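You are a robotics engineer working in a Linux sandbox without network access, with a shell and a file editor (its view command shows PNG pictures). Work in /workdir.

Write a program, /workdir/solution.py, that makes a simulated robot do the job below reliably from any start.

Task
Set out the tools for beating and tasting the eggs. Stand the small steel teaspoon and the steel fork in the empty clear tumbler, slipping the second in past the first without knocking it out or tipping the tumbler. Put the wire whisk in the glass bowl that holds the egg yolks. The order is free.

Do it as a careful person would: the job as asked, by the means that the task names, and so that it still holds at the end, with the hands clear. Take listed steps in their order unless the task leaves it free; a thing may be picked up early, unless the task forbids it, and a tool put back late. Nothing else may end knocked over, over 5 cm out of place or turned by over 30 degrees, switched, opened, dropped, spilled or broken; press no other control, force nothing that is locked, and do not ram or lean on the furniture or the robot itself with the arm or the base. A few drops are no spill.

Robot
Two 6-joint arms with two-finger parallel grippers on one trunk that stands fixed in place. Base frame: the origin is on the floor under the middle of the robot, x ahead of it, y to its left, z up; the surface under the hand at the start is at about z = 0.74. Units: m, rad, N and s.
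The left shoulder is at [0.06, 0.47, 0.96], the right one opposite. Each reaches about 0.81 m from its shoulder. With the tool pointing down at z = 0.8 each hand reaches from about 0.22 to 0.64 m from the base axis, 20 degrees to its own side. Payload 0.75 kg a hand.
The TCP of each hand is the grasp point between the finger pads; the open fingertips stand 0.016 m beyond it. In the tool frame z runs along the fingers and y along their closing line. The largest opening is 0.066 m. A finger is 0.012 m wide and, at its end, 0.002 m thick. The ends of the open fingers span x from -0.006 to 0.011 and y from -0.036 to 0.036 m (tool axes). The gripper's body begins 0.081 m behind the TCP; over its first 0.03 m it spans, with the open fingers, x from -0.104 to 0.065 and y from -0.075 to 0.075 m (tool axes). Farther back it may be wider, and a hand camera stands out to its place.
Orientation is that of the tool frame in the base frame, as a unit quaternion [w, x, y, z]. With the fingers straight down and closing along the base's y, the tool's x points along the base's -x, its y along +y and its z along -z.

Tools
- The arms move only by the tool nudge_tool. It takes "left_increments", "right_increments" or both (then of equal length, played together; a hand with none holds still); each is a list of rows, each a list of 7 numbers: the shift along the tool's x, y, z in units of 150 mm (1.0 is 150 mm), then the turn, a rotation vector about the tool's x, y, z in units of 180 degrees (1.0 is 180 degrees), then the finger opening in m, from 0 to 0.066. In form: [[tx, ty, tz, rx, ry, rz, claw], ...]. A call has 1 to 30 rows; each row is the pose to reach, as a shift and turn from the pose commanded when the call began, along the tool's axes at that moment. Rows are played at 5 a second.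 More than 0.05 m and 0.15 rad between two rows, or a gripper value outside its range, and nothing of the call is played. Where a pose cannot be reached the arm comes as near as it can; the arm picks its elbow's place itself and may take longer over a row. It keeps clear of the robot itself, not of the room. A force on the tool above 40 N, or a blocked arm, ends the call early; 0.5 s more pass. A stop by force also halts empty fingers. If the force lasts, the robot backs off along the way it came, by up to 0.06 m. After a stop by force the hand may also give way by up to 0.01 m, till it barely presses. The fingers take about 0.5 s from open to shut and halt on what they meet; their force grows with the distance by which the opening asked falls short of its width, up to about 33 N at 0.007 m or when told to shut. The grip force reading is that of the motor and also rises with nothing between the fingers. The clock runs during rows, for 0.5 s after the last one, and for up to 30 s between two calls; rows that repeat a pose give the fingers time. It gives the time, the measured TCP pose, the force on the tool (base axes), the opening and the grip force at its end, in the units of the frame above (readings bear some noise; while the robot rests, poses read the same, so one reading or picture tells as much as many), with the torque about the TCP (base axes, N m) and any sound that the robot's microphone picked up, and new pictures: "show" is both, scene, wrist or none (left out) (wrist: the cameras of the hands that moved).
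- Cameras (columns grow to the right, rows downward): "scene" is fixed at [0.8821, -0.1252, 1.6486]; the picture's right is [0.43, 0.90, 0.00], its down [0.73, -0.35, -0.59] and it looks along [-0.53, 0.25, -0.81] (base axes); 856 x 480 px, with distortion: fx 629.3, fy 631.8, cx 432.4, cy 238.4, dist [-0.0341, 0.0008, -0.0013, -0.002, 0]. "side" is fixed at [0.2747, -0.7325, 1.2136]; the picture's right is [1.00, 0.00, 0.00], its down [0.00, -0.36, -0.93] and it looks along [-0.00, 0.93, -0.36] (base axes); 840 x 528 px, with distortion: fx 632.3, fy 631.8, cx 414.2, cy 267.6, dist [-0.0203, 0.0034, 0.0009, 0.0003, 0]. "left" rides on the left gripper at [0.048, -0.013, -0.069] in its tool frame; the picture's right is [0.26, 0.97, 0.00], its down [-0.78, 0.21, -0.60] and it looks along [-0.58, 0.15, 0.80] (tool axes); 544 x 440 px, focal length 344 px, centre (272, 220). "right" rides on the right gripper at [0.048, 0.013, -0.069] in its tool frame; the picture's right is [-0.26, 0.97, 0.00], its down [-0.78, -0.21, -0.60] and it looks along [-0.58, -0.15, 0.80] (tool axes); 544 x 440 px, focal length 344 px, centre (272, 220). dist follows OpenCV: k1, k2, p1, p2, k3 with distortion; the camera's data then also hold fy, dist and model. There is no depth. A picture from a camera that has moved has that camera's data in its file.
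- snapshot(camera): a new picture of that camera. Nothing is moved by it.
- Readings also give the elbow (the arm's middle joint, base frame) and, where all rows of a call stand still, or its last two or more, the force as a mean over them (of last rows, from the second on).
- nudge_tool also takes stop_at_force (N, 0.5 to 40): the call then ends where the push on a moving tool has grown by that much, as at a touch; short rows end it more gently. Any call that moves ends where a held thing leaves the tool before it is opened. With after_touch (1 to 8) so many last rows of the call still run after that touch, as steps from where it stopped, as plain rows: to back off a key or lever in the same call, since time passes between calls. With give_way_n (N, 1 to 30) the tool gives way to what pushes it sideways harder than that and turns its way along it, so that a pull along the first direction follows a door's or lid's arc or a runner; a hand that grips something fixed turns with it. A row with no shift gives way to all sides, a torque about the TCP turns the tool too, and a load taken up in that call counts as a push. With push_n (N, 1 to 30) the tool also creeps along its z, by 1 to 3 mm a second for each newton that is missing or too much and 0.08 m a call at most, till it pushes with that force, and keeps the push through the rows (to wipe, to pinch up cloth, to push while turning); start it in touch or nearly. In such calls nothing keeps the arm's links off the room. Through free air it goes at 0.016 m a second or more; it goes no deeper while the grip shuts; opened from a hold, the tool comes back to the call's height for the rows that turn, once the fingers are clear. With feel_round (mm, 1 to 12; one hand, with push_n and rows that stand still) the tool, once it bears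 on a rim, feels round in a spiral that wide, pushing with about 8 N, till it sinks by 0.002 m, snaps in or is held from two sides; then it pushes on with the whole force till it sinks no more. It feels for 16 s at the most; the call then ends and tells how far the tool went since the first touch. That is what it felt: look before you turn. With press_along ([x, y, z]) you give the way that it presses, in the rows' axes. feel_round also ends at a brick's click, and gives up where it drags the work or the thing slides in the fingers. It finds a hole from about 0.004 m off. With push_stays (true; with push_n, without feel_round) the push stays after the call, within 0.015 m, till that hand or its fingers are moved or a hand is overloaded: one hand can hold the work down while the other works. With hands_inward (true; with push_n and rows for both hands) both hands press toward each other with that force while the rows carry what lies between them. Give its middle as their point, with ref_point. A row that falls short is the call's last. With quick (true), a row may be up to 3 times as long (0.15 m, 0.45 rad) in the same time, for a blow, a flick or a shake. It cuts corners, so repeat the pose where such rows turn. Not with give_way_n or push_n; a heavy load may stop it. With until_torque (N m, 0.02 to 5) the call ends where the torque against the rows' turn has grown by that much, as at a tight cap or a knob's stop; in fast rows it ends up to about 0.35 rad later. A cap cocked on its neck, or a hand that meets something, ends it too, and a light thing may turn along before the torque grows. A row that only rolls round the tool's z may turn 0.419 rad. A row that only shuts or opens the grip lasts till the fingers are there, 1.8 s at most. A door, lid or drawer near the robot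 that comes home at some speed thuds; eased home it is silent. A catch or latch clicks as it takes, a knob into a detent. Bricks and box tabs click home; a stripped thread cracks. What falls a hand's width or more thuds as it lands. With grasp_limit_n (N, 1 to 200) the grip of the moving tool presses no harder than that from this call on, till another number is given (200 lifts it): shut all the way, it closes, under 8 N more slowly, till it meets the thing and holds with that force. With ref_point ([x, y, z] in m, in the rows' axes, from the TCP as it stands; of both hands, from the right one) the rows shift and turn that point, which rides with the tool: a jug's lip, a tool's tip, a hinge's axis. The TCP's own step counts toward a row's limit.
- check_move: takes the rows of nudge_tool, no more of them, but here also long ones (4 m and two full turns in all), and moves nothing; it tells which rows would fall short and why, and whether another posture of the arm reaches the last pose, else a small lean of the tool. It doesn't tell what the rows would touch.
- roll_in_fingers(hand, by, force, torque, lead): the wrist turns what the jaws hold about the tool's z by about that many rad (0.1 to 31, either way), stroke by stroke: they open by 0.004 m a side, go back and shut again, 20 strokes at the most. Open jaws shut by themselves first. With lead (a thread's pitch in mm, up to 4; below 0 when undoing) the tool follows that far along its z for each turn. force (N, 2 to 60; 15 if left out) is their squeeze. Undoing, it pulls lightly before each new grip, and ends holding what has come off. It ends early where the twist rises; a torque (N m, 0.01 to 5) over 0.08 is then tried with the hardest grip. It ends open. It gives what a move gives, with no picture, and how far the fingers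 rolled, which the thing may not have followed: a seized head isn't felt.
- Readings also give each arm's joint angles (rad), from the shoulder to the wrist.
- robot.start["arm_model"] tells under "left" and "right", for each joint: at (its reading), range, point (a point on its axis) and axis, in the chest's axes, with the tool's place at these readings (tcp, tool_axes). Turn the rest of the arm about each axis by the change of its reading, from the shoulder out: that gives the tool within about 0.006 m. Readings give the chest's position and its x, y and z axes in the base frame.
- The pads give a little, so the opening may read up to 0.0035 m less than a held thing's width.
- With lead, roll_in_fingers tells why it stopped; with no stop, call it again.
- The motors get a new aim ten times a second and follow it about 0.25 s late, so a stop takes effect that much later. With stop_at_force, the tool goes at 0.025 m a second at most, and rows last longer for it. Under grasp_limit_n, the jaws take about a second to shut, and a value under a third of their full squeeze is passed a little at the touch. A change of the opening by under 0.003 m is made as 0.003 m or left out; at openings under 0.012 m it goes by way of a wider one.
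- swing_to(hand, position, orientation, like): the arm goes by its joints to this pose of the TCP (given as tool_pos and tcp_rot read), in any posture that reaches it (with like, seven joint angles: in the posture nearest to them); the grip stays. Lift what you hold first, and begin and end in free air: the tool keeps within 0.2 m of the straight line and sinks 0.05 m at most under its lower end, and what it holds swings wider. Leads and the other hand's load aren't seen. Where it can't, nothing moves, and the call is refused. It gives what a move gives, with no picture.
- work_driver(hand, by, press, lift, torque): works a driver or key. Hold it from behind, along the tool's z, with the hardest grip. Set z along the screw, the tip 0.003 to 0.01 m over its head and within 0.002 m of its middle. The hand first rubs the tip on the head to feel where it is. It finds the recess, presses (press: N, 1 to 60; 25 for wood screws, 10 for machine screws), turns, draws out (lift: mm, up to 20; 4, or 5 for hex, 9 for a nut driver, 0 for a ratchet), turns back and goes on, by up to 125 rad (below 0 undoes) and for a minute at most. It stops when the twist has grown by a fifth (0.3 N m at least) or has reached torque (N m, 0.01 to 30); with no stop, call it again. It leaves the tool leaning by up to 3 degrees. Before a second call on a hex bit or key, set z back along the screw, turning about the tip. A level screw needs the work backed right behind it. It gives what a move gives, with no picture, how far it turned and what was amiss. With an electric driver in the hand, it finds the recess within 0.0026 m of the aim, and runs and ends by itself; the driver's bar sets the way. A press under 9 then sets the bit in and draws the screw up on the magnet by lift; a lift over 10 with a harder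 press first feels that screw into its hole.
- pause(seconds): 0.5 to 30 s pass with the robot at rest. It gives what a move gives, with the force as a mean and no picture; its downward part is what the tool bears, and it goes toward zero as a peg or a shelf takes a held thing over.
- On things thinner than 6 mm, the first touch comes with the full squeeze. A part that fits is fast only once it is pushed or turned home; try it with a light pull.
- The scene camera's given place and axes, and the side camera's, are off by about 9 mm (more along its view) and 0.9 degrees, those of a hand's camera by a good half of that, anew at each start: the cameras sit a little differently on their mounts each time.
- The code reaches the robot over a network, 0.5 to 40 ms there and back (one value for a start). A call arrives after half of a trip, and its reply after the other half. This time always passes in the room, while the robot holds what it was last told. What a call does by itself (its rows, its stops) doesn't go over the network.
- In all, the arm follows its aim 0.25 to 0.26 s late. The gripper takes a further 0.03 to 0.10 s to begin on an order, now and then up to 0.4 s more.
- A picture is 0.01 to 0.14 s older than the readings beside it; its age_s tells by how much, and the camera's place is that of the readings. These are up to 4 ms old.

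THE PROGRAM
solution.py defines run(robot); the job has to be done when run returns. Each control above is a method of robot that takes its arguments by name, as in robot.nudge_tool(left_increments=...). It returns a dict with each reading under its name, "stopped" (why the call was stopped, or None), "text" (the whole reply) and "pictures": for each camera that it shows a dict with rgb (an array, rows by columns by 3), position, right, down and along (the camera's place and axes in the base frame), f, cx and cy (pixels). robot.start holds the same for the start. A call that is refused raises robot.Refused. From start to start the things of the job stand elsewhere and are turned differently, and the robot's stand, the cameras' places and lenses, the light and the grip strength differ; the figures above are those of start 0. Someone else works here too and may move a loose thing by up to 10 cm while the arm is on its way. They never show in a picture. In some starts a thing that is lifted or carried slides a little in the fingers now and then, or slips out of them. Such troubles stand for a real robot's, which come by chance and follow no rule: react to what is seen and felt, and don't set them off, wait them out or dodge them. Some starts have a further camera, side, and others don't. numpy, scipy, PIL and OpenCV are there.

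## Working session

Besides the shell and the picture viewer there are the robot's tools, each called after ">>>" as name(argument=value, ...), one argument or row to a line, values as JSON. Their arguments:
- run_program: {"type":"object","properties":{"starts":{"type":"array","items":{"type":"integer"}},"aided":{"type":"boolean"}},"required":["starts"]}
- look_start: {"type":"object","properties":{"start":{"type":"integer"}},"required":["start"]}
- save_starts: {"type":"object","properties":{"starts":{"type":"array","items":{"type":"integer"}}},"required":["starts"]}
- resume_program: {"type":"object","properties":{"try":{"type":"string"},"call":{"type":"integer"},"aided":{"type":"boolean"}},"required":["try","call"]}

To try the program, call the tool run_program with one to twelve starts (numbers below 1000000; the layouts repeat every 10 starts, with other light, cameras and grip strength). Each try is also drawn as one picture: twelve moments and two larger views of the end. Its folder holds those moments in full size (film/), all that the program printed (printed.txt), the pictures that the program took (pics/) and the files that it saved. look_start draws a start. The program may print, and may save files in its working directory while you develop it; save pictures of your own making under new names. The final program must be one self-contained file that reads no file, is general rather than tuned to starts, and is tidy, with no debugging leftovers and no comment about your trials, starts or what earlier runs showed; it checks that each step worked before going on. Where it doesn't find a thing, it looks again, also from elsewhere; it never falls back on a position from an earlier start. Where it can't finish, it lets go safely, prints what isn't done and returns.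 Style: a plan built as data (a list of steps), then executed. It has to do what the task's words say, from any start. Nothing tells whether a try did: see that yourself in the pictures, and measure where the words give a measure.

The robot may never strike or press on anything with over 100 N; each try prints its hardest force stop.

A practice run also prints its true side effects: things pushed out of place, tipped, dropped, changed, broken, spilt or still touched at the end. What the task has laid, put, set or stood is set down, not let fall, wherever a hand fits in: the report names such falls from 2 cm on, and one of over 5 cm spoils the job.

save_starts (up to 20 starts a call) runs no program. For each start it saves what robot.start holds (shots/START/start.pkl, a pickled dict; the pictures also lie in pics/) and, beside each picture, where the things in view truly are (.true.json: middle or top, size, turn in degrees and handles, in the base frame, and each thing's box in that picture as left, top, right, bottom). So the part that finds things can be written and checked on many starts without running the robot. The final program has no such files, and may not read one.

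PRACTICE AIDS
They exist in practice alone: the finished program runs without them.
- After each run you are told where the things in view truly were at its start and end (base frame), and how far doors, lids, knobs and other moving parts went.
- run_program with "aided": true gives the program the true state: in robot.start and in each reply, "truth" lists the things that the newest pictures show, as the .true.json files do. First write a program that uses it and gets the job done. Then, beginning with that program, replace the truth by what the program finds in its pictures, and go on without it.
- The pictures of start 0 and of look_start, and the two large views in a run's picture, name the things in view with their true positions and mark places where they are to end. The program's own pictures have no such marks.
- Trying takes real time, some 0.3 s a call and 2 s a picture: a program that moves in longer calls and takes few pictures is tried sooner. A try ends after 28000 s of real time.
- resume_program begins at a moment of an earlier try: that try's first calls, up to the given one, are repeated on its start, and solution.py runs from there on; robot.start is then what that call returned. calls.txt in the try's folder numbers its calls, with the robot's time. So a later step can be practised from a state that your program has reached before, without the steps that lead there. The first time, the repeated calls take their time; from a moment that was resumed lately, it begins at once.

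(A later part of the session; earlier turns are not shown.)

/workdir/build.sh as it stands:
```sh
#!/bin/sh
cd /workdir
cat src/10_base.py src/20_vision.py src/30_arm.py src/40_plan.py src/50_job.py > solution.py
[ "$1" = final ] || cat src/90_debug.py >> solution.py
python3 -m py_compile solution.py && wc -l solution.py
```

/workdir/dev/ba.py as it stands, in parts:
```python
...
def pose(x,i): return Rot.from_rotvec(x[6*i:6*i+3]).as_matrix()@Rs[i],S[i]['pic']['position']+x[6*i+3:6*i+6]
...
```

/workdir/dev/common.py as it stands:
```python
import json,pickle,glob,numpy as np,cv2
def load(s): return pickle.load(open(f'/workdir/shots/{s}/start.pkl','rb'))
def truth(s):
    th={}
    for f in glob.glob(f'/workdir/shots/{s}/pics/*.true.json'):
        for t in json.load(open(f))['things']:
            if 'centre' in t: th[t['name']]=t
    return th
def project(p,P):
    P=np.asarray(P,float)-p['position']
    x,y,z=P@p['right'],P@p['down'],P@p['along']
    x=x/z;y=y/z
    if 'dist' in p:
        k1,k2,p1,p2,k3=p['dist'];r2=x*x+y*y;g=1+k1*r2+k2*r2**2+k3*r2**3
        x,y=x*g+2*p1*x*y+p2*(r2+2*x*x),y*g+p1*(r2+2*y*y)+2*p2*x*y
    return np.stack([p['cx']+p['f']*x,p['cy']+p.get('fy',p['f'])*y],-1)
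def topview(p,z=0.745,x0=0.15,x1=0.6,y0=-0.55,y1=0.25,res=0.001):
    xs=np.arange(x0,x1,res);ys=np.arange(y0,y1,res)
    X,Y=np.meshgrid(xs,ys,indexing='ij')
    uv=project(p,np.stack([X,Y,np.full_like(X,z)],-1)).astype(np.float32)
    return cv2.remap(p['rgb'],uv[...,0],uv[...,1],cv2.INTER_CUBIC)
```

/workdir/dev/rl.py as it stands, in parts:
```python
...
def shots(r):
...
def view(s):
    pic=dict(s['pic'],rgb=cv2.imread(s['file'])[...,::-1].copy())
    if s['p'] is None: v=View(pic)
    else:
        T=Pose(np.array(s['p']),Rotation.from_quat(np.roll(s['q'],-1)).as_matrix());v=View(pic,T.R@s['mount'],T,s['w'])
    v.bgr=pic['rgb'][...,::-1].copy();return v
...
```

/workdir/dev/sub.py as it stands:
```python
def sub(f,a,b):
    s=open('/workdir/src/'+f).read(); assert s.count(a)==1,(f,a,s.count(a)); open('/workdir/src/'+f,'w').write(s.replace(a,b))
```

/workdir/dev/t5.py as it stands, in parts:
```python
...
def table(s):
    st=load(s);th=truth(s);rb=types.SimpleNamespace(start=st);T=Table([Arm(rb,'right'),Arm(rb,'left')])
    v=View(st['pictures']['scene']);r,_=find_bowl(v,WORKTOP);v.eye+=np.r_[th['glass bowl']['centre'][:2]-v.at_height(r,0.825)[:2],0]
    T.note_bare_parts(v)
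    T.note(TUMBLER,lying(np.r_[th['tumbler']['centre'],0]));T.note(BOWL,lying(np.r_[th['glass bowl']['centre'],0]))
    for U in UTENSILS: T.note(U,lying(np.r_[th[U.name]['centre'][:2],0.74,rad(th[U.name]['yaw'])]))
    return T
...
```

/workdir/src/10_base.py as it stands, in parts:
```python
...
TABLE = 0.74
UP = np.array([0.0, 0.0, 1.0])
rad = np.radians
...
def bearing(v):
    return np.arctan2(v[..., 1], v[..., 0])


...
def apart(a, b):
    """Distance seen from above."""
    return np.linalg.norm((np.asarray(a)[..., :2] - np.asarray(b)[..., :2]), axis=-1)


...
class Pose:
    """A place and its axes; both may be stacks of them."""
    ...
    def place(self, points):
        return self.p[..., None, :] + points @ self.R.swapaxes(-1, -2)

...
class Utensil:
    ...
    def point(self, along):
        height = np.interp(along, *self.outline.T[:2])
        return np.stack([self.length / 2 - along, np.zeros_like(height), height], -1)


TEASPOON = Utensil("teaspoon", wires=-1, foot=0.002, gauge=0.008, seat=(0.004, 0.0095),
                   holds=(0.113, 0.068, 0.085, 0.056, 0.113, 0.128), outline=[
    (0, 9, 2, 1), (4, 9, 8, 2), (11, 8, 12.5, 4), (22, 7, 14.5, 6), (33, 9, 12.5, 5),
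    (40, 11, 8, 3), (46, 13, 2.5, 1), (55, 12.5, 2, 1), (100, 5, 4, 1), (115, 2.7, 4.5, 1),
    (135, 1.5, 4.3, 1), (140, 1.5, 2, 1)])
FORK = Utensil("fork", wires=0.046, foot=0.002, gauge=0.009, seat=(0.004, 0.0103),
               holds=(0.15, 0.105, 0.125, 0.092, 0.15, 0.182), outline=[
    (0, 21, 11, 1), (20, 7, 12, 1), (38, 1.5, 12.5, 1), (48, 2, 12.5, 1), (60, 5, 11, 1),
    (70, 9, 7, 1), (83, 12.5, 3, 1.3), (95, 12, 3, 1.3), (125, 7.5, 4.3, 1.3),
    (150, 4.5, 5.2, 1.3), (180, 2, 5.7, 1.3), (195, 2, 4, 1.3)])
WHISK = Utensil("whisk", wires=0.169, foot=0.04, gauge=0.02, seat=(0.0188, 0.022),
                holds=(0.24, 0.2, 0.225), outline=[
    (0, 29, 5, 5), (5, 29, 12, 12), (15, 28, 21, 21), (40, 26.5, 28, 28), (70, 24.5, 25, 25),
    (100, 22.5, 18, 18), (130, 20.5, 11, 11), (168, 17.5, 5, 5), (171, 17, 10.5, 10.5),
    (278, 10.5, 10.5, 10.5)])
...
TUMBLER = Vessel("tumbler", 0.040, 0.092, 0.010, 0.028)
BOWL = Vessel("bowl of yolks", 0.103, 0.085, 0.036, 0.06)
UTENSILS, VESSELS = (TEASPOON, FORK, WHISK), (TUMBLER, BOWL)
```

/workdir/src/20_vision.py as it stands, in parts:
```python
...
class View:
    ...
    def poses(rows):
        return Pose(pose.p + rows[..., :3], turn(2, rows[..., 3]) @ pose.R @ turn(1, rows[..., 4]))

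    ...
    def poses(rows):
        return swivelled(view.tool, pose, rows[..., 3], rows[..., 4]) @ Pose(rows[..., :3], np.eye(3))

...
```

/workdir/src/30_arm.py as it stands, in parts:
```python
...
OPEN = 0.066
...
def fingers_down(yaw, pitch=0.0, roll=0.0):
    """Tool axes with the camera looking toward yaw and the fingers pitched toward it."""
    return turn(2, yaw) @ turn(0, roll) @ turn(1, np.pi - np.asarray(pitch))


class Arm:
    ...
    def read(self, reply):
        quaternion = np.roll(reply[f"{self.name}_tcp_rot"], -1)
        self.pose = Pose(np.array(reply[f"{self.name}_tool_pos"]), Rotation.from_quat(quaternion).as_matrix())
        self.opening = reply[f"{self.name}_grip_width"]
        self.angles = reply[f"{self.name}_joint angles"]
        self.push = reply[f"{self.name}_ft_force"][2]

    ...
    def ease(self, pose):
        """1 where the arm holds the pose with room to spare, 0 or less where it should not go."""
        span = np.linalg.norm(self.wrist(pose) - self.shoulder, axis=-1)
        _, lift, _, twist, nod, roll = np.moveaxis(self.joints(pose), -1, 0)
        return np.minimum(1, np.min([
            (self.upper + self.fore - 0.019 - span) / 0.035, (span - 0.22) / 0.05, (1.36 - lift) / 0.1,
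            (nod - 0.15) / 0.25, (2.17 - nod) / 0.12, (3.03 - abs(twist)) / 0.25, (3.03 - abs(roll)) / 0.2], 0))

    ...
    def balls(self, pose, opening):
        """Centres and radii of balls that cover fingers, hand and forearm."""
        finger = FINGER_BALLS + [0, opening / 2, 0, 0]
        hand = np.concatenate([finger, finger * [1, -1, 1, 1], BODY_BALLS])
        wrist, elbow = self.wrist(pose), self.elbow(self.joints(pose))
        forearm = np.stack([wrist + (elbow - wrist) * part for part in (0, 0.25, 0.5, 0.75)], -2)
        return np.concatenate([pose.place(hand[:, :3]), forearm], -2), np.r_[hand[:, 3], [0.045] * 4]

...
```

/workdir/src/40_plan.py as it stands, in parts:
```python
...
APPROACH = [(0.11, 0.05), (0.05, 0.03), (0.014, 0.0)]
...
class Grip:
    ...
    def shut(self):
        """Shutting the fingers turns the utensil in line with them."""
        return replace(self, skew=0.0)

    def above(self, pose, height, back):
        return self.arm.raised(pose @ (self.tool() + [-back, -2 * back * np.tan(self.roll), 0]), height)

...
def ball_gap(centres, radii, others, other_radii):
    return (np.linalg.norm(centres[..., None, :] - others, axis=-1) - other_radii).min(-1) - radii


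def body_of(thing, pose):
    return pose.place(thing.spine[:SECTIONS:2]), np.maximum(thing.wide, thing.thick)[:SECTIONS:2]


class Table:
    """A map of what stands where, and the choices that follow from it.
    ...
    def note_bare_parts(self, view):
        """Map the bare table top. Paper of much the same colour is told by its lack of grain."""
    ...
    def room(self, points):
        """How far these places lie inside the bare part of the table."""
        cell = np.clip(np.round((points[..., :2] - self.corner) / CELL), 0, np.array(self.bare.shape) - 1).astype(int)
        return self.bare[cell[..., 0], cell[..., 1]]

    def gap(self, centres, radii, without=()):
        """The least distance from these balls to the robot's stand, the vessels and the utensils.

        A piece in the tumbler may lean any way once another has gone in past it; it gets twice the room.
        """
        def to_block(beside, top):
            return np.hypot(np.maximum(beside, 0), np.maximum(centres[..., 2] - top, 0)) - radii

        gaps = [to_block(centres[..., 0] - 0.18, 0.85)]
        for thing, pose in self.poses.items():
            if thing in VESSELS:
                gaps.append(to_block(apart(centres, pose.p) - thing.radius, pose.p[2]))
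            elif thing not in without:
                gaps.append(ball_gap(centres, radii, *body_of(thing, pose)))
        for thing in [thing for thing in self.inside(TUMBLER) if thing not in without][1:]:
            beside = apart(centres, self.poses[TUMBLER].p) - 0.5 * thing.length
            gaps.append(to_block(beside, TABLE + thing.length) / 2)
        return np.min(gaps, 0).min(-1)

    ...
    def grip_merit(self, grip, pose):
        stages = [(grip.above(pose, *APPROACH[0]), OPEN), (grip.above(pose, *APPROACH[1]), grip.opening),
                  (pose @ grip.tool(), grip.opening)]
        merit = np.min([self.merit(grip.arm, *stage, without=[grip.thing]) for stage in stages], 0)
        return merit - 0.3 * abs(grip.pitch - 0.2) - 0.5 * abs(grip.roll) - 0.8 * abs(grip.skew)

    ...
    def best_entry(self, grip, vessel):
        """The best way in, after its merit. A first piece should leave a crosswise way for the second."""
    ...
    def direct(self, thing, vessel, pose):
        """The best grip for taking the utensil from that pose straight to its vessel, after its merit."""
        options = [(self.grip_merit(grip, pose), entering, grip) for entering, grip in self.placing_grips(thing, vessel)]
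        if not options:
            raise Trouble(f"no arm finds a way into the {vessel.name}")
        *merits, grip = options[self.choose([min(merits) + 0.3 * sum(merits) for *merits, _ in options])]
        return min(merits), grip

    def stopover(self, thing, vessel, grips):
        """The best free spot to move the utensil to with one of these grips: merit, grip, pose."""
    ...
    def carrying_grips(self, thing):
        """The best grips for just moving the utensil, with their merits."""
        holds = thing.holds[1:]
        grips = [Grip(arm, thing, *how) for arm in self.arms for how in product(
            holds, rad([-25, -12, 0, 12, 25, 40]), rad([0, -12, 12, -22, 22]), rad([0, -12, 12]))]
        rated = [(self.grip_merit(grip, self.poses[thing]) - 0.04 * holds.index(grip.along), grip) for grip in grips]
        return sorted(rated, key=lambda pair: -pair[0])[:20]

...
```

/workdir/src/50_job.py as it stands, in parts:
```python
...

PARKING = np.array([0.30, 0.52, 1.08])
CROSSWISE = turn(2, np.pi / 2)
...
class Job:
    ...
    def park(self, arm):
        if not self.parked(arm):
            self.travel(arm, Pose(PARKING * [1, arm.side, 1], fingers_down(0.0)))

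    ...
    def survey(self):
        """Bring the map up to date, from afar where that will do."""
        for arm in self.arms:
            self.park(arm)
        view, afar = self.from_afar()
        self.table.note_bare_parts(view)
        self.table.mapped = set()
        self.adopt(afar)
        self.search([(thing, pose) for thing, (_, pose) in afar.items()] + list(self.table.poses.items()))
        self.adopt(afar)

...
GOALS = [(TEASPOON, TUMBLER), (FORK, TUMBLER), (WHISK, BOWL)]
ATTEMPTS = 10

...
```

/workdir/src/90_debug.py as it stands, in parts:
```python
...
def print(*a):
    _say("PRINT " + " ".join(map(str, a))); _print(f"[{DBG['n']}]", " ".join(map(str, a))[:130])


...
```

View /workdir/pics/m1.png

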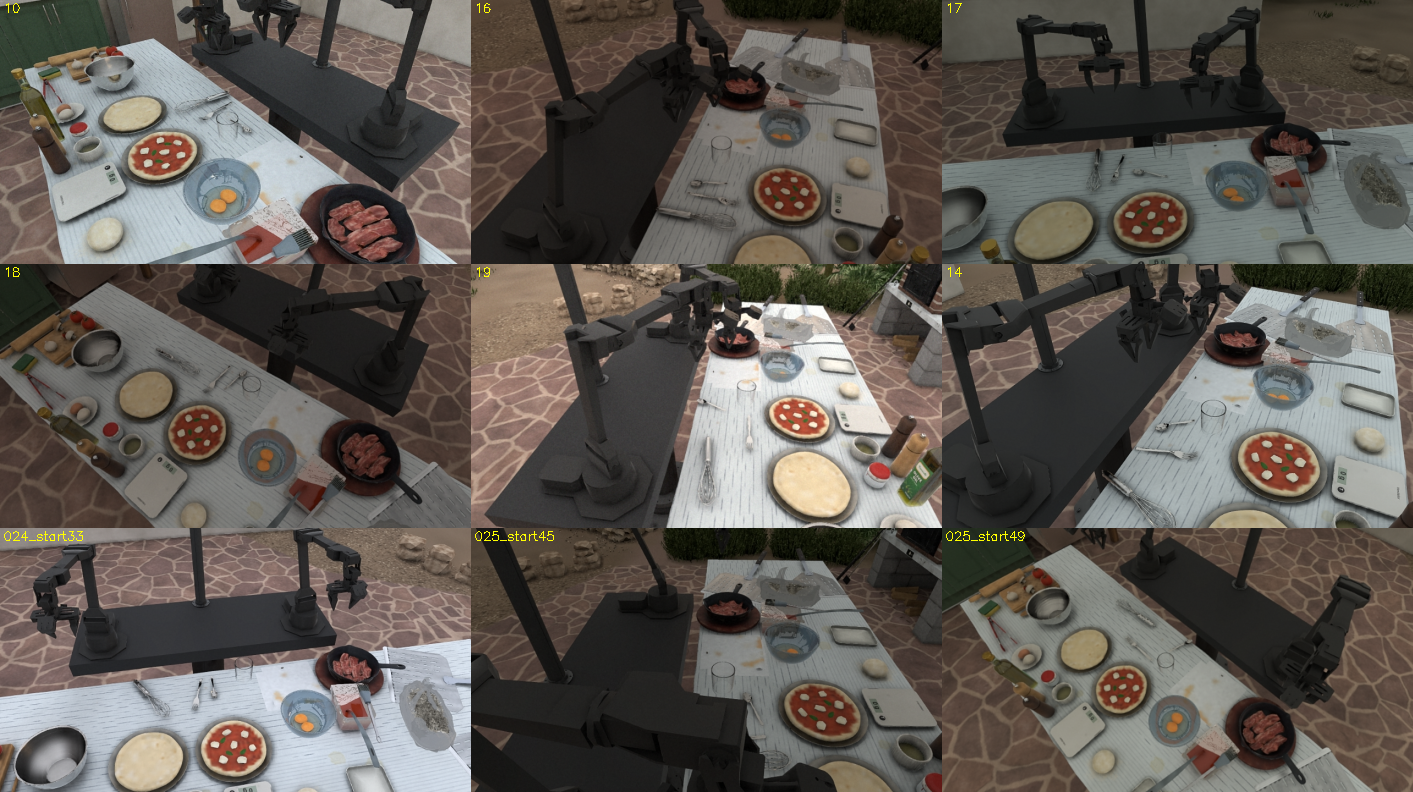

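```bash
cd /workdir; python3 - <<'E'
exec(open('/workdir/dev/sub.py').read())
sub('50_job.py','PARKING = np.array([0.30, 0.52, 1.08])','PARKING = np.array([0.16, 0.62, 1.08])')
sub('50_job.py','Pose(PARKING * [1, arm.side, 1], fingers_down(0.0))','Pose(PARKING * [1, arm.side, 1], fingers_down(arm.side * rad(60)))')
E
grep -nE "attempt|PRINT|direct|stopover|align|TRUE whisk|grasp\(|identify" runs/025_start47/trace.txt | awk -F'[][ ]' '$2>=195' | cut -d: -f2- | cut -c1-210 | head -90
```

```text
[205 336s] attempt(whisk, bowl of yolks)
[207 343s]   identify((whisk), [ 0.18 -0.6   0.75  0.5 ]) -> {} [1.0s]
[207 343s]  direct(whisk, bowl of yolks, <[ 0.343 -0.259  0.74 ] yaw-7 sl0>) -> (-3.161, G(left whisk s=0.240 a=32 r=0 k=-10)) [0.1s]
[207 343s]  stopover(whisk, bowl of yolks, ((0.931, G(right whisk s=0.200 a=0 r=0 k=0)), (0) -> (0.157, G(right whisk s=0.200 a=-25 r=-12 k=0), <[ 0.43 -0.1   0.74] yaw-105 sl0>) [1.6s]
[207 343s]  direct(whisk, bowl of yolks, <[ 0.43 -0.1   0.74] yaw-105 sl0>) -> (0.157, G(left whisk s=0.240 a=32 r=0 k=0)) [0.1s]
[207 343s]  grasp(G(right whisk s=0.200 a=-25 r=-12 k=0))
[209 350s]   identify((whisk), [ 0.173 -0.429  0.513 -0.089]) -> {whisk:(0.866, <[ 0.364 -0.235  0.74 ] yaw-6 sl0>)} [1.0s]
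[209 350s]   align whisk None offset [ -3. -24.   0.]
[232 370s]      TRUE whisk [0.36, -0.218, 0.767] yaw 0.0 tilt 4
[233 372s]     TRUE whisk [0.356, -0.221, 0.821] yaw -1.0 tilt 5
[234 377s]       TRUE whisk [0.432, -0.093, 0.823] yaw -99.0 tilt 3
[235 378s]      TRUE whisk [0.433, -0.093, 0.806] yaw -99.0 tilt 4
[236 379s]      TRUE whisk [0.43, -0.093, 0.787] yaw -98.0 tilt 3
[237 380s]      TRUE whisk [0.435, -0.091, 0.778] yaw -99.0 tilt 5
[238 381s]      TRUE whisk [0.435, -0.091, 0.775] yaw -99.0 tilt 5
[240 382s]      TRUE whisk [0.434, -0.091, 0.772] yaw -99.0 tilt 4
[242 384s]      TRUE whisk [0.434, -0.091, 0.769] yaw -99.0 tilt 3
[246 387s]      TRUE whisk [0.435, -0.089, 0.767] yaw -99.0 tilt 3
[248 389s]      TRUE whisk [0.436, -0.089, 0.767] yaw -99.0 tilt 0
[253 400s]   align bowl of yolks None offset [-1.  0.  0.]
[253 400s]  grasp(G(left whisk s=0.240 a=32 r=0 k=0))
[255 405s]   identify((whisk), [ 0.262 -0.246  0.602  0.094]) -> {whisk:(0.782, <[ 0.437 -0.083  0.744] yaw-98 sl0>)} [0.8s]
[255 405s]   align whisk None offset [ 3. -7.  0.]
[255 405s] PRINT whisk: the whisk does not lie as expected
[255 405s] attempt(whisk, bowl of yolks)
[257 411s]   identify((whisk), [ 0.18 -0.6   0.75  0.5 ]) -> {} [0.9s]
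[259 416s]    identify((whisk), [ 0.18 -0.6   0.75  0.5 ]) -> {whisk:(0.730, <[ 0.445 -0.07   0.734] yaw-104 sl0>)} [0.8s]
[259 416s]  direct(whisk, bowl of yolks, <[ 0.437 -0.083  0.74 ] yaw-98 sl0>) -> (-0.132, G(left whisk s=0.240 a=32 r=0 k=-10)) [0.1s]
[259 416s]  stopover(whisk, bowl of yolks, ((-0.158, G(left whisk s=0.225 a=40 r=-12 k=0)),) -> (0.042, G(left whisk s=0.225 a=40 r=-12 k=0), <[ 0.43  -0.075  0.74 ] yaw-105 sl0>) [1.6s]
[259 416s]  direct(whisk, bowl of yolks, <[ 0.43  -0.075  0.74 ] yaw-105 sl0>) -> (0.124, G(left whisk s=0.240 a=32 r=0 k=-10)) [0.1s]
[259 416s]  grasp(G(left whisk s=0.225 a=40 r=-12 k=0))
[262 427s]   identify((whisk), [ 0.267 -0.253  0.607  0.087]) -> {whisk:(0.804, <[ 0.433 -0.112  0.741] yaw-99 sl0>)} [0.8s]
[262 427s]   align whisk None offset [ 3. -7.  0.]
[262 427s] PRINT whisk: the whisk does not lie as expected
[262 427s] attempt(whisk, bowl of yolks)
[264 432s]   identify((whisk), [ 0.18 -0.6   0.75  0.5 ]) -> {} [0.9s]
[266 438s]    identify((whisk), [ 0.18 -0.6   0.75  0.5 ]) -> {whisk:(0.733, <[ 0.447 -0.07   0.738] yaw-105 sl0>)} [0.8s]
[266 438s]  direct(whisk, bowl of yolks, <[ 0.433 -0.112  0.74 ] yaw-99 sl0>) -> (-0.473, G(left whisk s=0.240 a=32 r=0 k=-10)) [0.1s]
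[266 438s]  stopover(whisk, bowl of yolks, ((0.121, G(right whisk s=0.200 a=-25 r=-12 k=0))) -> (0.090, G(right whisk s=0.200 a=-25 r=-12 k=0), <[ 0.33  -0.275  0.74 ] yaw-75 sl0>) [1.6s]
[266 438s]  direct(whisk, bowl of yolks, <[ 0.33  -0.275  0.74 ] yaw-75 sl0>) -> (0.090, G(left whisk s=0.240 a=32 r=0 k=0)) [0.1s]
[266 438s]  grasp(G(right whisk s=0.200 a=-25 r=-12 k=0))
[269 448s]   identify((whisk), [ 0.263 -0.282  0.603  0.058]) -> {whisk:(0.758, <[ 0.431 -0.05   0.736] yaw-103 sl0>)} [0.8s]
[269 448s]   align whisk None offset [ 3. -7.  0.]
[269 448s] PRINT whisk: the whisk does not lie as expected
[269 448s] attempt(whisk, bowl of yolks)
[271 454s]   identify((whisk), [ 0.18 -0.6   0.75  0.5 ]) -> {} [1.0s]
[273 460s]    identify((whisk), [ 0.18 -0.6   0.75  0.5 ]) -> {whisk:(0.723, <[ 0.464 -0.066  0.738] yaw-104 sl0>)} [0.8s]
[273 460s]  direct(whisk, bowl of yolks, <[ 0.431 -0.05   0.74 ] yaw-103 sl0>) -> (0.199, G(left whisk s=0.240 a=32 r=0 k=0)) [0.1s]
[273 460s]  stopover(whisk, bowl of yolks, ((0.108, G(left whisk s=0.225 a=40 r=-12 k=0)), ) -> (0.296, G(left whisk s=0.225 a=40 r=-12 k=0), <[ 0.43 -0.05  0.74] yaw-105 sl0>) [1.6s]
[277 470s]   align bowl of yolks None offset [0. 2. 0.]
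[277 470s]  grasp(G(left whisk s=0.240 a=32 r=0 k=0))
[279 474s]   identify((whisk), [ 0.257 -0.211  0.597  0.129]) -> {whisk:(0.722, <[ 0.437 -0.11   0.744] yaw-98 sl0>)} [0.8s]
[279 474s]   align whisk None offset [0. 2. 0.]
[279 474s] PRINT whisk: the whisk does not lie as expected
[279 474s] attempt(whisk, bowl of yolks)
[281 479s]   identify((whisk), [ 0.18 -0.6   0.75  0.5 ]) -> {} [0.9s]
[283 485s]    identify((whisk), [ 0.18 -0.6   0.75  0.5 ]) -> {whisk:(0.690, <[ 0.48  -0.017  0.749] yaw-105 sl0>)} [0.7s]
[285 488s]    identify((whisk), [ 0.18 -0.6   0.75  0.5 ]) -> {whisk:(0.819, <[ 0.433 -0.081  0.742] yaw-104 sl0>)} [0.7s]
[285 488s]  direct(whisk, bowl of yolks, <[ 0.437 -0.11   0.74 ] yaw-98 sl0>) -> (-0.437, G(left whisk s=0.240 a=32 r=0 k=-10)) [0.1s]
[285 488s]  stopover(whisk, bowl of yolks, ((0.243, G(right whisk s=0.200 a=-25 r=-12 k=-12) -> (0.152, G(right whisk s=0.200 a=-25 r=-12 k=-12), <[ 0.305 -0.25   0.74 ] yaw-75 sl0>) [1.5s]
[285 488s]  direct(whisk, bowl of yolks, <[ 0.305 -0.25   0.74 ] yaw-75 sl0>) -> (0.152, G(left whisk s=0.240 a=22 r=0 k=0)) [0.1s]
[285 488s]  grasp(G(right whisk s=0.200 a=-25 r=-12 k=-12))
[288 499s]   identify((whisk), [ 0.267 -0.28   0.607  0.06 ]) -> {whisk:(0.796, <[ 0.421 -0.094  0.743] yaw-103 sl0>)} [0.8s]
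[288 499s]   align whisk None offset [0. 2. 0.]
[318 524s]      TRUE whisk [0.433, -0.088, 0.767] yaw -107.0 tilt 1
[319 526s]     TRUE whisk [0.428, -0.093, 0.808] yaw -107.0 tilt 1
[320 528s]       TRUE whisk [0.437, -0.065, 0.767] yaw -116.0 tilt 0
[320 528s] PRINT whisk: the right arm was stopped: stopped in row 5 (right hand): the held thing left the tool; the commanded pose is now the measured one
[320 528s] attempt(whisk, bowl of yolks)
[324 534s]   identify((whisk), [ 0.18 -0.6   0.75  0.5 ]) -> {whisk:(0.620, <[ 0.418 -0.075  0.732] yaw-116 sl0>)} [0.9s]
[326 539s]    identify((whisk), [ 0.18 -0.6   0.75  0.5 ]) -> {whisk:(0.861, <[ 0.436 -0.072  0.744] yaw-122 sl0>)} [0.8s]
[326 539s]  direct(whisk, bowl of yolks, <[ 0.421 -0.105  0.74 ] yaw-116 sl0>) -> (-0.129, G(left whisk s=0.240 a=32 r=0 k=10)) [0.1s]
[326 539s]  stopover(whisk, bowl of yolks, ((0.610, G(right whisk s=0.200 a=-25 r=-12 k=0))) -> (0.152, G(right whisk s=0.200 a=-25 r=-12 k=0), <[ 0.305 -0.25   0.74 ] yaw-75 sl0>) [1.6s]
[326 539s]  direct(whisk, bowl of yolks, <[ 0.305 -0.25   0.74 ] yaw-75 sl0>) -> (0.152, G(left whisk s=0.240 a=22 r=0 k=0)) [0.1s]
[326 539s]  grasp(G(right whisk s=0.200 a=-25 r=-12 k=0))
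[329 549s]   identify((whisk), [ 0.251 -0.275  0.591  0.065]) -> {whisk:(0.840, <[ 0.434 -0.046  0.738] yaw-122 sl0>)} [0.8s]
[329 549s]   align whisk None offset [0. 2. 0.]
[329 549s] PRINT whisk: the whisk does not lie as expected
[329 549s] attempt(whisk, bowl of yolks)
[331 554s]   identify((whisk), [ 0.18 -0.6   0.75  0.5 ]) -> {} [1.0s]
[333 560s]    identify((whisk), [ 0.18 -0.6   0.75  0.5 ]) -> {whisk:(0.865, <[ 0.431 -0.068  0.743] yaw-121 sl0>)} [0.8s]
[333 560s]  direct(whisk, bowl of yolks, <[ 0.434 -0.046  0.74 ] yaw-122 sl0>) -> (0.119, G(left whisk s=0.240 a=32 r=0 k=10)) [0.1s]
[333 560s]  stopover(whisk, bowl of yolks, ((0.271, G(left whisk s=0.200 a=40 r=0 k=12)), () -> (0.152, G(left whisk s=0.200 a=40 r=0 k=12), <[ 0.305 -0.25   0.74 ] yaw-75 sl0>) [1.7s]
[337 572s]   align bowl of yolks None offset [-2.  0.  0.]
[337 572s]  grasp(G(left whisk s=0.240 a=32 r=0 k=10))
[339 577s]   identify((whisk), [ 0.262 -0.217  0.602  0.123]) -> {whisk:(0.861, <[ 0.431 -0.081  0.74 ] yaw-115 sl0>)} [0.8s]
[339 577s]   align whisk None offset [-2.  0.  0.]
[361 596s]      TRUE whisk [0.454, -0.071, 0.767] yaw -105.0 tilt 1
[362 598s]     TRUE whisk [0.452, -0.064, 0.798] yaw -105.0 tilt 3
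[363 604s]       TRUE whisk [0.504, 0.251, 0.955] yaw 10.0 tilt 31
```

```bash
cd /workdir; export OMP_NUM_THREADS=1; cat dev/t5.py; cat > dev/p3.py <<'E'
exec(open('/workdir/dev/rl.py').read())
ALL={t.name:t for t in UTENSILS+VESSELS}
def table_at(r,n):
    S=shots(r);s=min((s for s in S if s['cam']=='scene' and s['n']>=n and 'survey' in s['stack']),key=lambda s:s['n'])
    nxt=min((x for x in S if x['n']>s['n'] and 'survey' not in x['stack']),key=lambda x:x['n'])
    st=pickle.load(open(f"/workdir/shots/{int(r.split('start')[1])%10}/start.pkl",'rb'))
    arms=[Arm(types.SimpleNamespace(start=st),n) for n in('right','left')]
    T=Table(arms);v=view(s);v.eye=v.eye+s['offset'];T.note_bare_parts(v)
    T.poses={ALL[k]:Pose(*p) for k,p in nxt['poses'].items()}
    T.placed={TEASPOON:TUMBLER,FORK:TUMBLER}
    return T
def why(T,grip,pose):
    for nm,(tool,op) in zip(('high','mid','low'),[(grip.above(pose,*APPROACH[0]),OPEN),(grip.above(pose,*APPROACH[1]),grip.opening),(pose@grip.tool(),grip.opening)]):
        c,r=grip.arm.balls(tool,op);out=[f"{nm} ease {grip.arm.ease(tool):.2f} bodyh {(c[:,2]-r-TABLE)[12:].min():.3f}"]
        for th,p in T.poses.items():
            if th is grip.thing: continue
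            g=np.hypot(np.maximum(apart(c,p.p)-th.radius,0),np.maximum(c[:,2]-p.p[2],0))-r if th in VESSELS else ball_gap(c,r,*body_of(th,p))
            out.append(f"{th.name[:7]} {g.min():.3f}@{g.argmin()}")
        out.append(f"all {T.gap(c,r,[grip.thing]):.3f}")
        print('   ',*out)
if __name__=='__main__' and len(sys.argv)>1:
  for a in sys.argv[1:]:
    r,n=a.split(':');T=table_at(r,int(n))
    print(a,{k.name:(p.p,round(float(np.degrees(bearing(p.R[:,0]))))) for k,p in T.poses.items()})
    m,g,spot=T.stopover(WHISK,BOWL,T.carrying_grips(WHISK));m2,g2=T.direct(WHISK,BOWL,spot)
    c,rr=body_of(WHISK,spot)
    print('  stop',round(m,2),spot.p,np.degrees(bearing(spot.R[:,0])).round(),'room',(T.room(c)-rr).min().round(3),'direct',round(m2,2),g2.arm.name,np.degrees(g2.pitch),'entry',T.best_entry(g2,BOWL)[0].round(2),'carry',g.arm.name,T.grip_merit(g.shut(),spot).round(2))
    why(T,g2,spot)
E
for r in runs/025_start4*; do n=$(grep -m1 "attempt(whisk" $r/trace.txt | sed 's/^\[\([0-9]*\).*/\1/'); echo -n "$(basename $r):$n "; done > data/wl.txt; python3 dev/p3.py $(cat data/wl.txt) | cut -c1-260
```

```text
import sys,time,pickle,types;sys.path.insert(0,'dev')
from common import load,truth
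exec(''.join(open('src/'+f).read() for f in('10_base.py','20_vision.py','30_arm.py','40_plan.py')))
np.set_printoptions(precision=3,suppress=True,linewidth=170)
G=lambda g:f"{g.arm.name} s={g.along} a={np.degrees(g.pitch):.0f} r={np.degrees(g.roll):.0f} k={np.degrees(g.skew):.0f}"
def table(s):
    st=load(s);th=truth(s);rb=types.SimpleNamespace(start=st);T=Table([Arm(rb,'right'),Arm(rb,'left')])
    v=View(st['pictures']['scene']);r,_=find_bowl(v,WORKTOP);v.eye+=np.r_[th['glass bowl']['centre'][:2]-v.at_height(r,0.825)[:2],0]
    T.note_bare_parts(v)
    T.note(TUMBLER,lying(np.r_[th['tumbler']['centre'],0]));T.note(BOWL,lying(np.r_[th['glass bowl']['centre'],0]))
    for U in UTENSILS: T.note(U,lying(np.r_[th[U.name]['centre'][:2],0.74,rad(th[U.name]['yaw'])]))
    return T
def plan(T,U,V):
    try:
        m,g=T.direct(U,V,T.poses[U]);line=f'direct {m:.2f} '
        if m<0.45:
            m2,g2,sp=T.stopover(U,V,T.carrying_grips(U))
            if m2>m:
                m,g=T.direct(U,V,sp);line+=f'-> relay {m2:.2f} {G(g2)} to {sp.p[:2]} {np.degrees(bearing(sp.R[:,0])):.0f} direct {m:.2f} ';m=min(m,m2)
        P=sp if 'relay' in line else T.poses[U];tl=P@g.tool();line+=f'[ease {g.arm.ease(tl):.2f} gap {1000*T.gap(*g.arm.balls(tl,g.opening),[U]):.0f}] '
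        e=T.best_entry(g,V)[1];az=bearing(e.rest.R[:,0])+(np.pi if V is TUMBLER else 0)
        return m,az,line+G(g)+f' az {np.degrees(wrap(az)):.0f} em {T.entry_merit(g,V,e):.2f}'
    except Trouble as t: return -9,0,str(t)
def put(T,U,V,az):
    T.placed[U]=V
    if V is TUMBLER: R=turn(2,az+np.pi)@turn(1,rad(57));T.poses[U]=Pose(T.poses[V].p-UP*0.08-heading(az)*0.022-R@U.point(0.0),R)
    else: R=turn(2,az)@turn(1,rad(20));T.poses[U]=Pose(T.poses[V].p-UP*0.04+heading(az)*0.05-R@U.point(0.045),R)
GO=((TEASPOON,TUMBLER),(FORK,TUMBLER),(WHISK,BOWL))
if __name__=='__main__':
  mode=sys.argv[1];rng=np.random.default_rng(1)
  for s in map(int,sys.argv[2:]):
    T=table(s)
    for U,V in {'rev':(GO[1],GO[0]),'wf':(GO[2],GO[0],GO[1])}.get(mode,GO):
        if mode=='move':
            keep=T.poses[U];ms=[]
            while len(ms)<8:
                p=Pose(keep.p+heading(rng.uniform(0,7))*rng.uniform(0.04,0.1),keep.R);c,r=body_of(U,p)
                if T.gap(c+[1,0,0]*np.array([0]),r,[U])<0.008 or T.room(c[3:-3]).min()<0.005: continue
                T.poses[U]=p;m,_,l=plan(T,U,V);ms.append(round(m,2))
                if m<0.1: print('    ',s,U.name,p.p[:2],round(np.degrees(bearing(p.R[:,0]))),l[:100])
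            T.poses[U]=keep;print(s,U.name,sorted(map(float,ms)),flush=True)
        m,az,l=plan(T,U,V)
        if mode!='move': print(s,U.name[:5],f'{m:.2f}',l,flush=True)
        put(T,U,V,az)
025_start40:184 {'tumbler': (array([0.407, 0.078, 0.832]), 90), 'bowl of yolks': (array([0.589, 0.317, 0.825]), 90), 'fork': (array([0.429, 0.081, 0.838]), -170), 'teaspoon': (array([0.438, 0.093, 0.812]), -109), 'whisk': (array([ 0.377, -0.164,  0.74 ]), 1)}
  stop 0.89 [ 0.355 -0.225  0.74 ] -60.0 room 0.042 direct 0.89 left 32.0 entry 1.0 carry right 1.0
    high ease 1.00 bodyh 0.149 tumbler 0.117@3 bowl of 0.336@15 fork 0.153@3 teaspoo 0.178@15 all 0.036
    mid ease 1.00 bodyh 0.089 tumbler 0.098@15 bowl of 0.328@15 fork 0.133@15 teaspoo 0.160@15 all 0.026
    low ease 1.00 bodyh 0.039 tumbler 0.098@15 bowl of 0.334@15 fork 0.124@15 teaspoo 0.145@15 all 0.024
025_start41:124 {'tumbler': (array([0.387, 0.019, 0.832]), 90), 'bowl of yolks': (array([0.582, 0.211, 0.825]), 90), 'teaspoon': (array([0.364, 0.029, 0.815]), -59), 'fork': (array([0.379, 0.064, 0.829]), -74), 'whisk': (array([ 0.385, -0.369,  0.74 ]), -103)}
  stop 0.38 [ 0.38  -0.225  0.74 ] -45.0 room 0.015 direct 0.4 left 32.0 entry 1.0 carry right 0.87
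    high ease 1.00 bodyh 0.149 tumbler 0.095@2 bowl of 0.296@15 teaspoo 0.110@3 fork 0.141@15 all 0.025
    mid ease 1.00 bodyh 0.089 tumbler 0.077@15 bowl of 0.276@15 teaspoo 0.092@15 fork 0.122@15 all 0.016
    low ease 0.51 bodyh 0.039 tumbler 0.059@15 bowl of 0.270@15 teaspoo 0.084@15 fork 0.107@15 all 0.014
025_start42:214 {'tumbler': (array([0.347, 0.044, 0.832]), 90), 'bowl of yolks': (array([0.591, 0.246, 0.825]), 90), 'fork': (array([0.348, 0.068, 0.833]), -89), 'teaspoon': (array([0.36 , 0.073, 0.815]), -147), 'whisk': (array([ 0.293, -0.355,  0.74 ]), -86)}
  stop 0.25 [ 0.28  -0.275  0.74 ] -90.0 room 0.02 direct 0.25 left 32.0 entry 1.0 carry right 0.85
    high ease 1.00 bodyh 0.149 tumbler 0.079@16 bowl of 0.301@15 fork 0.116@16 teaspoo 0.122@16 all 0.012
    mid ease 1.00 bodyh 0.089 tumbler 0.060@16 bowl of 0.299@15 fork 0.090@16 teaspoo 0.121@16 all 0.014
    low ease 0.35 bodyh 0.039 tumbler 0.079@20 bowl of 0.293@22 fork 0.095@16 teaspoo 0.108@22 all 0.013
025_start43:133 {'tumbler': (array([0.293, 0.142, 0.832]), 90), 'bowl of yolks': (array([0.593, 0.33 , 0.825]), 90), 'teaspoon': (array([0.32 , 0.145, 0.816]), 180), 'fork': (array([0.253, 0.129, 0.82 ]), 20), 'whisk': (array([ 0.364, -0.239,  0.74 ]), 32)}
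  stop 0.94 [ 0.355 -0.2    0.74 ] -60.0 room 0.047 direct 0.94 left 22.0 entry 1.0 carry right 0.94
    high ease 1.00 bodyh 0.163 tumbler 0.121@3 bowl of 0.339@15 teaspoo 0.145@15 fork 0.095@16 all 0.036
    mid ease 1.00 bodyh 0.103 tumbler 0.108@16 bowl of 0.329@15 teaspoo 0.142@15 fork 0.097@22 all 0.037
    low ease 0.99 bodyh 0.053 tumbler 0.126@22 bowl of 0.335@15 teaspoo 0.141@22 fork 0.067@23 all 0.033
025_start44:165 {'tumbler': (array([0.412, 0.022, 0.832]), 90), 'bowl of yolks': (array([0.59 , 0.257, 0.825]), 90), 'fork': (array([0.404, 0.065, 0.824]), -84), 'teaspoon': (array([0.43 , 0.042, 0.815]), -158), 'whisk': (array([ 0.338, -0.347,  0.74 ]), -18)}
  stop 0.37 [ 0.38 -0.2   0.74] -45.0 room 0.015 direct 0.52 left 32.0 entry 1.0 carry right 0.88
    high ease 1.00 bodyh 0.149 tumbler 0.100@2 bowl of 0.314@15 fork 0.149@2 teaspoo 0.163@2 all 0.029
    mid ease 1.00 bodyh 0.089 tumbler 0.087@15 bowl of 0.296@15 fork 0.130@15 teaspoo 0.146@15 all 0.021
    low ease 1.00 bodyh 0.039 tumbler 0.063@15 bowl of 0.290@15 fork 0.108@15 teaspoo 0.120@15 all 0.017
025_start45:118 {'tumbler': (array([0.328, 0.071, 0.832]), 90), 'bowl of yolks': (array([0.6  , 0.28 , 0.825]), 90), 'teaspoon': (array([0.354, 0.075, 0.818]), -158), 'fork': (array([0.305, 0.088, 0.842]), -35), 'whisk': (array([ 0.341, -0.229,  0.74 ]), 0)}
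  stop -0.61 [ 0.48 -0.05  0.74] -75.0 room 0.016 direct -0.57 left 2.0 entry 0.91 carry right -0.69
    high ease 1.00 bodyh 0.184 tumbler 0.043@6 bowl of 0.106@2 teaspoo 0.015@8 fork 0.085@6 all -0.003
    mid ease 1.00 bodyh 0.124 tumbler 0.027@9 bowl of 0.101@3 teaspoo 0.014@12 fork 0.069@8 all -0.003
    low ease 0.47 bodyh 0.074 tumbler 0.026@12 bowl of 0.104@15 teaspoo 0.036@12 fork 0.061@9 all -0.004
025_start46:185 {'tumbler': (array([0.358, 0.073, 0.832]), 90), 'bowl of yolks': (array([0.575, 0.267, 0.825]), 90), 'fork': (array([0.349, 0.09 , 0.841]), -84), 'teaspoon': (array([0.372, 0.098, 0.806]), -154), 'whisk': (array([ 0.358, -0.223,  0.74 ]), 2)}
  stop 0.59 [ 0.33 -0.25  0.74] -75.0 room 0.061 direct 0.59 left 32.0 entry 1.0 carry right 0.94
    high ease 1.00 bodyh 0.149 tumbler 0.093@3 bowl of 0.287@15 fork 0.126@3 teaspoo 0.152@3 all 0.022
    mid ease 1.00 bodyh 0.089 tumbler 0.079@16 bowl of 0.280@15 fork 0.104@16 teaspoo 0.127@16 all 0.018
    low ease 0.88 bodyh 0.039 tumbler 0.092@20 bowl of 0.290@22 fork 0.106@23 teaspoo 0.130@16 all 0.020
025_start47:205 {'bowl of yolks': (array([0.574, 0.241, 0.825]), 90), 'teaspoon': (array([0.327, 0.001, 0.81 ]), 126), 'fork': (array([0.312, 0.04 , 0.837]), -98), 'tumbler': (array([0.32 , 0.014, 0.832]), 90), 'whisk': (array([ 0.343, -0.259,  0.74 ]), -7)}
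  stop 0.16 [ 0.43 -0.1   0.74] -105.0 room 0.018 direct 0.16 left 32.0 entry 1.0 carry right 0.09
    high ease 1.00 bodyh 0.149 bowl of 0.070@16 teaspoo 0.109@6 fork 0.090@10 tumbler 0.083@6 all 0.022
    mid ease 1.00 bodyh 0.089 bowl of 0.036@16 teaspoo 0.096@10 fork 0.077@12 tumbler 0.069@10 all 0.018
    low ease 0.77 bodyh 0.039 bowl of 0.059@16 teaspoo 0.079@10 fork 0.075@12 tumbler 0.049@12 all 0.009
025_start48:149 {'tumbler': (array([0.419, 0.045, 0.832]), 90), 'bowl of yolks': (array([0.639, 0.264, 0.825]), 90), 'teaspoon': (array([0.429, 0.042, 0.811]), 178), 'fork': (array([0.401, 0.064, 0.845]), -74), 'whisk': (array([ 0.511, -0.322,  0.74 ]), 84)}
  stop 0.55 [ 0.405 -0.2    0.74 ] -45.0 room 0.032 direct 0.55 left 32.0 entry 1.0 carry right 0.95
    high ease 1.00 bodyh 0.149 tumbler 0.100@2 bowl of 0.335@15 teaspoo 0.149@2 fork 0.119@15 all 0.029
    mid ease 1.00 bodyh 0.089 tumbler 0.082@15 bowl of 0.318@15 teaspoo 0.129@3 fork 0.110@15 all 0.019
    low ease 0.95 bodyh 0.039 tumbler 0.064@15 bowl of 0.312@15 teaspoo 0.104@15 fork 0.090@15 all 0.017
025_start49:157 {'tumbler': (array([0.426, 0.044, 0.832]), 90), 'bowl of yolks': (array([0.593, 0.264, 0.825]), 90), 'fork': (array([0.419, 0.068, 0.835]), -83), 'whisk': (array([ 0.322, -0.324,  0.74 ]), -85), 'teaspoon': (array([0.438, 0.073, 0.81 ]), -151)}
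  stop 0.89 [ 0.355 -0.225  0.74 ] -60.0 room 0.047 direct 0.89 left 32.0 entry 1.0 carry right 1.0
    high ease 1.00 bodyh 0.149 tumbler 0.112@3 bowl of 0.303@15 fork 0.147@2 teaspoo 0.166@3 all 0.033
    mid ease 1.00 bodyh 0.089 tumbler 0.091@15 bowl of 0.291@15 fork 0.126@15 teaspoo 0.146@15 all 0.024
    low ease 1.00 bodyh 0.039 tumbler 0.082@15 bowl of 0.295@15 fork 0.107@15 teaspoo 0.129@15 all 0.024
```

```bash
cd /workdir; export OMP_NUM_THREADS=1; ls runs/025_start47; python3 - <<'E'
exec(open('/workdir/dev/rl.py').read())
for d in sorted(glob.glob('/workdir/runs/02[345]*')):
    try: S=pickle.load(open(d+'/data.pkl','rb'))['shots']
    except: continue
    c=[s for s in S if 'sight' in s['stack'] and s['poses'] and s['truth'].get('fork',{}).get('centre',[0,0,0])[2]>0.8 and s['truth']['teaspoon']['centre'][2]>0.79]
    if not c: continue
    s=c[-1];t=s['truth'];T=np.array(t['tumbler']['centre'])
    o=[]
    for U in(TEASPOON,FORK):
        x=t[U.name];off=np.array(x['centre'])-T
        p,R=s['poses'][U.name];P=Pose(p,R);end=P.place(U.point(np.array([U.length])))[0]-s['poses']['tumbler'][0]
        o.append(f"{U.name[:4]} true off {apart(off,0*UP)*1000:.0f} az {np.degrees(bearing(off)):.0f} z {x['centre'][2]} yaw {x.get('yaw')} tilt {x.get('tilt')} | found yaw {np.degrees(bearing(R[:,0])):.0f} end r {apart(end,0*UP)*1000:.0f}")
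    print(os.path.basename(d)[4:],*o,sep='  ||  ')
E
```

```text
calls.txt
data.pkl
film
film.png
pics
printed.txt
solution.py
trace.txt
start28  ||  teas true off 28 az 51 z 0.815 yaw 179.0 tilt 72 | found yaw -173 end r 53  ||  fork true off 32 az 106 z 0.831 yaw -81.0 tilt 59 | found yaw -94 end r 86
start29  ||  teas true off 28 az 39 z 0.815 yaw 170.0 tilt 72 | found yaw -173 end r 54  ||  fork true off 33 az 101 z 0.831 yaw -88.0 tilt 59 | found yaw -90 end r 80
start33  ||  teas true off 29 az 174 z 0.816 yaw -54.0 tilt 71 | found yaw -85 end r 54  ||  fork true off 31 az -171 z 0.83 yaw 9.0 tilt 58 | found yaw 15 end r 86
start35  ||  teas true off 29 az 90 z 0.816 yaw -140.0 tilt 72 | found yaw -144 end r 40  ||  fork true off 31 az 115 z 0.83 yaw -67.0 tilt 58 | found yaw -71 end r 84
start36  ||  teas true off 30 az 78 z 0.817 yaw -145.0 tilt 73 | found yaw -174 end r 47  ||  fork true off 31 az 86 z 0.83 yaw -97.0 tilt 58 | found yaw -102 end r 90
start38  ||  teas true off 27 az 54 z 0.814 yaw 179.0 tilt 81 | found yaw -156 end r 56  ||  fork true off 32 az 101 z 0.831 yaw -85.0 tilt 58 | found yaw -97 end r 88
start40  ||  teas true off 30 az 20 z 0.816 yaw -113.0 tilt 72 | found yaw -109 end r 51  ||  fork true off 31 az 7 z 0.83 yaw -170.0 tilt 58 | found yaw -170 end r 82
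start41  ||  teas true off 27 az 54 z 0.815 yaw 177.0 tilt 81 | found yaw -59 end r 48  ||  fork true off 31 az 99 z 0.831 yaw -83.0 tilt 58 | found yaw -74 end r 85
start42  ||  teas true off 30 az 76 z 0.816 yaw -151.0 tilt 71 | found yaw -147 end r 42  ||  fork true off 31 az 90 z 0.83 yaw -91.0 tilt 58 | found yaw -89 end r 91
start43  ||  teas true off 30 az 168 z 0.816 yaw -61.0 tilt 72 | found yaw 180 end r 52  ||  fork true off 31 az -165 z 0.83 yaw 15.0 tilt 58 | found yaw 20 end r 93
start44  ||  teas true off 30 az 62 z 0.816 yaw -171.0 tilt 76 | found yaw -158 end r 44  ||  fork true off 32 az 101 z 0.831 yaw -84.0 tilt 58 | found yaw -84 end r 89
start45  ||  teas true off 24 az 99 z 0.813 yaw -136.0 tilt 73 | found yaw -158 end r 44  ||  fork true off 31 az 147 z 0.83 yaw -35.0 tilt 58 | found yaw -35 end r 81
start46  ||  teas true off 28 az 60 z 0.815 yaw -176.0 tilt 78 | found yaw -154 end r 58  ||  fork true off 32 az 104 z 0.831 yaw -80.0 tilt 58 | found yaw -84 end r 72
start47  ||  teas true off 20 az -18 z 0.811 yaw 117.0 tilt 81 | found yaw 126 end r 44  ||  fork true off 31 az 105 z 0.831 yaw -82.0 tilt 59 | found yaw -98 end r 86
start48  ||  teas true off 20 az 30 z 0.811 yaw 172.0 tilt 69 | found yaw 178 end r 41  ||  fork true off 35 az 140 z 0.838 yaw -62.0 tilt 67 | found yaw -74 end r 66
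start49  ||  teas true off 29 az 74 z 0.816 yaw -155.0 tilt 72 | found yaw -151 end r 52  ||  fork true off 31 az 101 z 0.83 yaw -80.0 tilt 58 | found yaw -83 end r 90
```

```bash
cd /workdir; export OMP_NUM_THREADS=1; python3 - <<'E'
exec(open('/workdir/dev/sub.py').read())
sub('40_plan.py','- 0.5 * thing.length\n            gaps','- 0.4 * thing.length\n            gaps')
sub('50_job.py','self.table.mapped = set()\n','self.table.mapped &= {WHISK}\n')
sub('50_job.py','ATTEMPTS = 10','ATTEMPTS = 12')
E
python3 dev/p3.py $(cat data/wl.txt) | grep -E "stop|low" | cut -c1-200
```

```text
  stop 0.94 [ 0.355 -0.2    0.74 ] -60.0 room 0.042 direct 0.94 left 22.0 entry 1.0 carry right 1.0
    low ease 1.00 bodyh 0.053 tumbler 0.085@15 bowl of 0.321@15 fork 0.114@15 teaspoo 0.136@15 all 0.033
  stop 0.47 [ 0.355 -0.25   0.74 ] -60.0 room 0.049 direct 0.47 left 32.0 entry 1.0 carry right 1.0
    low ease 0.58 bodyh 0.039 tumbler 0.058@15 bowl of 0.266@15 teaspoo 0.087@15 fork 0.106@15 all 0.021
  stop 0.46 [ 0.355 -0.25   0.74 ] -60.0 room 0.052 direct 0.46 left 32.0 entry 1.0 carry right 1.0
    low ease 0.58 bodyh 0.039 tumbler 0.068@15 bowl of 0.299@15 fork 0.090@15 teaspoo 0.129@15 all 0.024
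  stop 1.0 [ 0.355 -0.15   0.74 ] -60.0 room 0.052 direct 1.0 left 12.000000000000002 entry 1.0 carry right 0.94
    low ease 1.00 bodyh 0.065 tumbler 0.088@16 bowl of 0.302@15 teaspoo 0.125@16 fork 0.077@22 all 0.036
  stop 0.66 [ 0.355 -0.15   0.74 ] -45.0 room 0.032 direct 0.68 left 12.000000000000002 entry 1.0 carry right 0.46
    low ease 1.00 bodyh 0.065 tumbler 0.053@15 bowl of 0.273@15 fork 0.098@15 teaspoo 0.112@15 all 0.018
  stop -0.22 [ 0.48  -0.025  0.74 ] -90.0 room 0.019 direct 0.59 left 32.0 entry 1.0 carry right -0.42
    low ease 1.00 bodyh 0.039 tumbler 0.052@12 bowl of 0.035@15 teaspoo 0.055@12 fork 0.087@12 all 0.018
  stop 0.77 [ 0.33 -0.25  0.74] -75.0 room 0.061 direct 0.77 left 32.0 entry 1.0 carry right 0.94
    low ease 0.88 bodyh 0.039 tumbler 0.092@20 bowl of 0.290@22 fork 0.106@23 teaspoo 0.130@16 all 0.026
  stop 0.29 [ 0.43 -0.1   0.74] -105.0 room 0.018 direct 0.51 left 32.0 entry 1.0 carry right 0.09
    low ease 0.77 bodyh 0.039 bowl of 0.059@16 teaspoo 0.079@10 fork 0.075@12 tumbler 0.049@12 all 0.016
  stop 0.81 [ 0.405 -0.2    0.74 ] -45.0 room 0.032 direct 0.84 left 32.0 entry 1.0 carry right 1.0
    low ease 0.95 bodyh 0.039 tumbler 0.064@15 bowl of 0.312@15 teaspoo 0.104@15 fork 0.090@15 all 0.024
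  stop 0.94 [ 0.355 -0.2    0.74 ] -60.0 room 0.047 direct 0.94 left 22.0 entry 1.0 carry right 1.0
    low ease 1.00 bodyh 0.053 tumbler 0.070@15 bowl of 0.282@15 fork 0.098@15 teaspoo 0.120@15 all 0.027
```

```bash
cd /workdir; ./build.sh
```

```text
1603 solution.py
```

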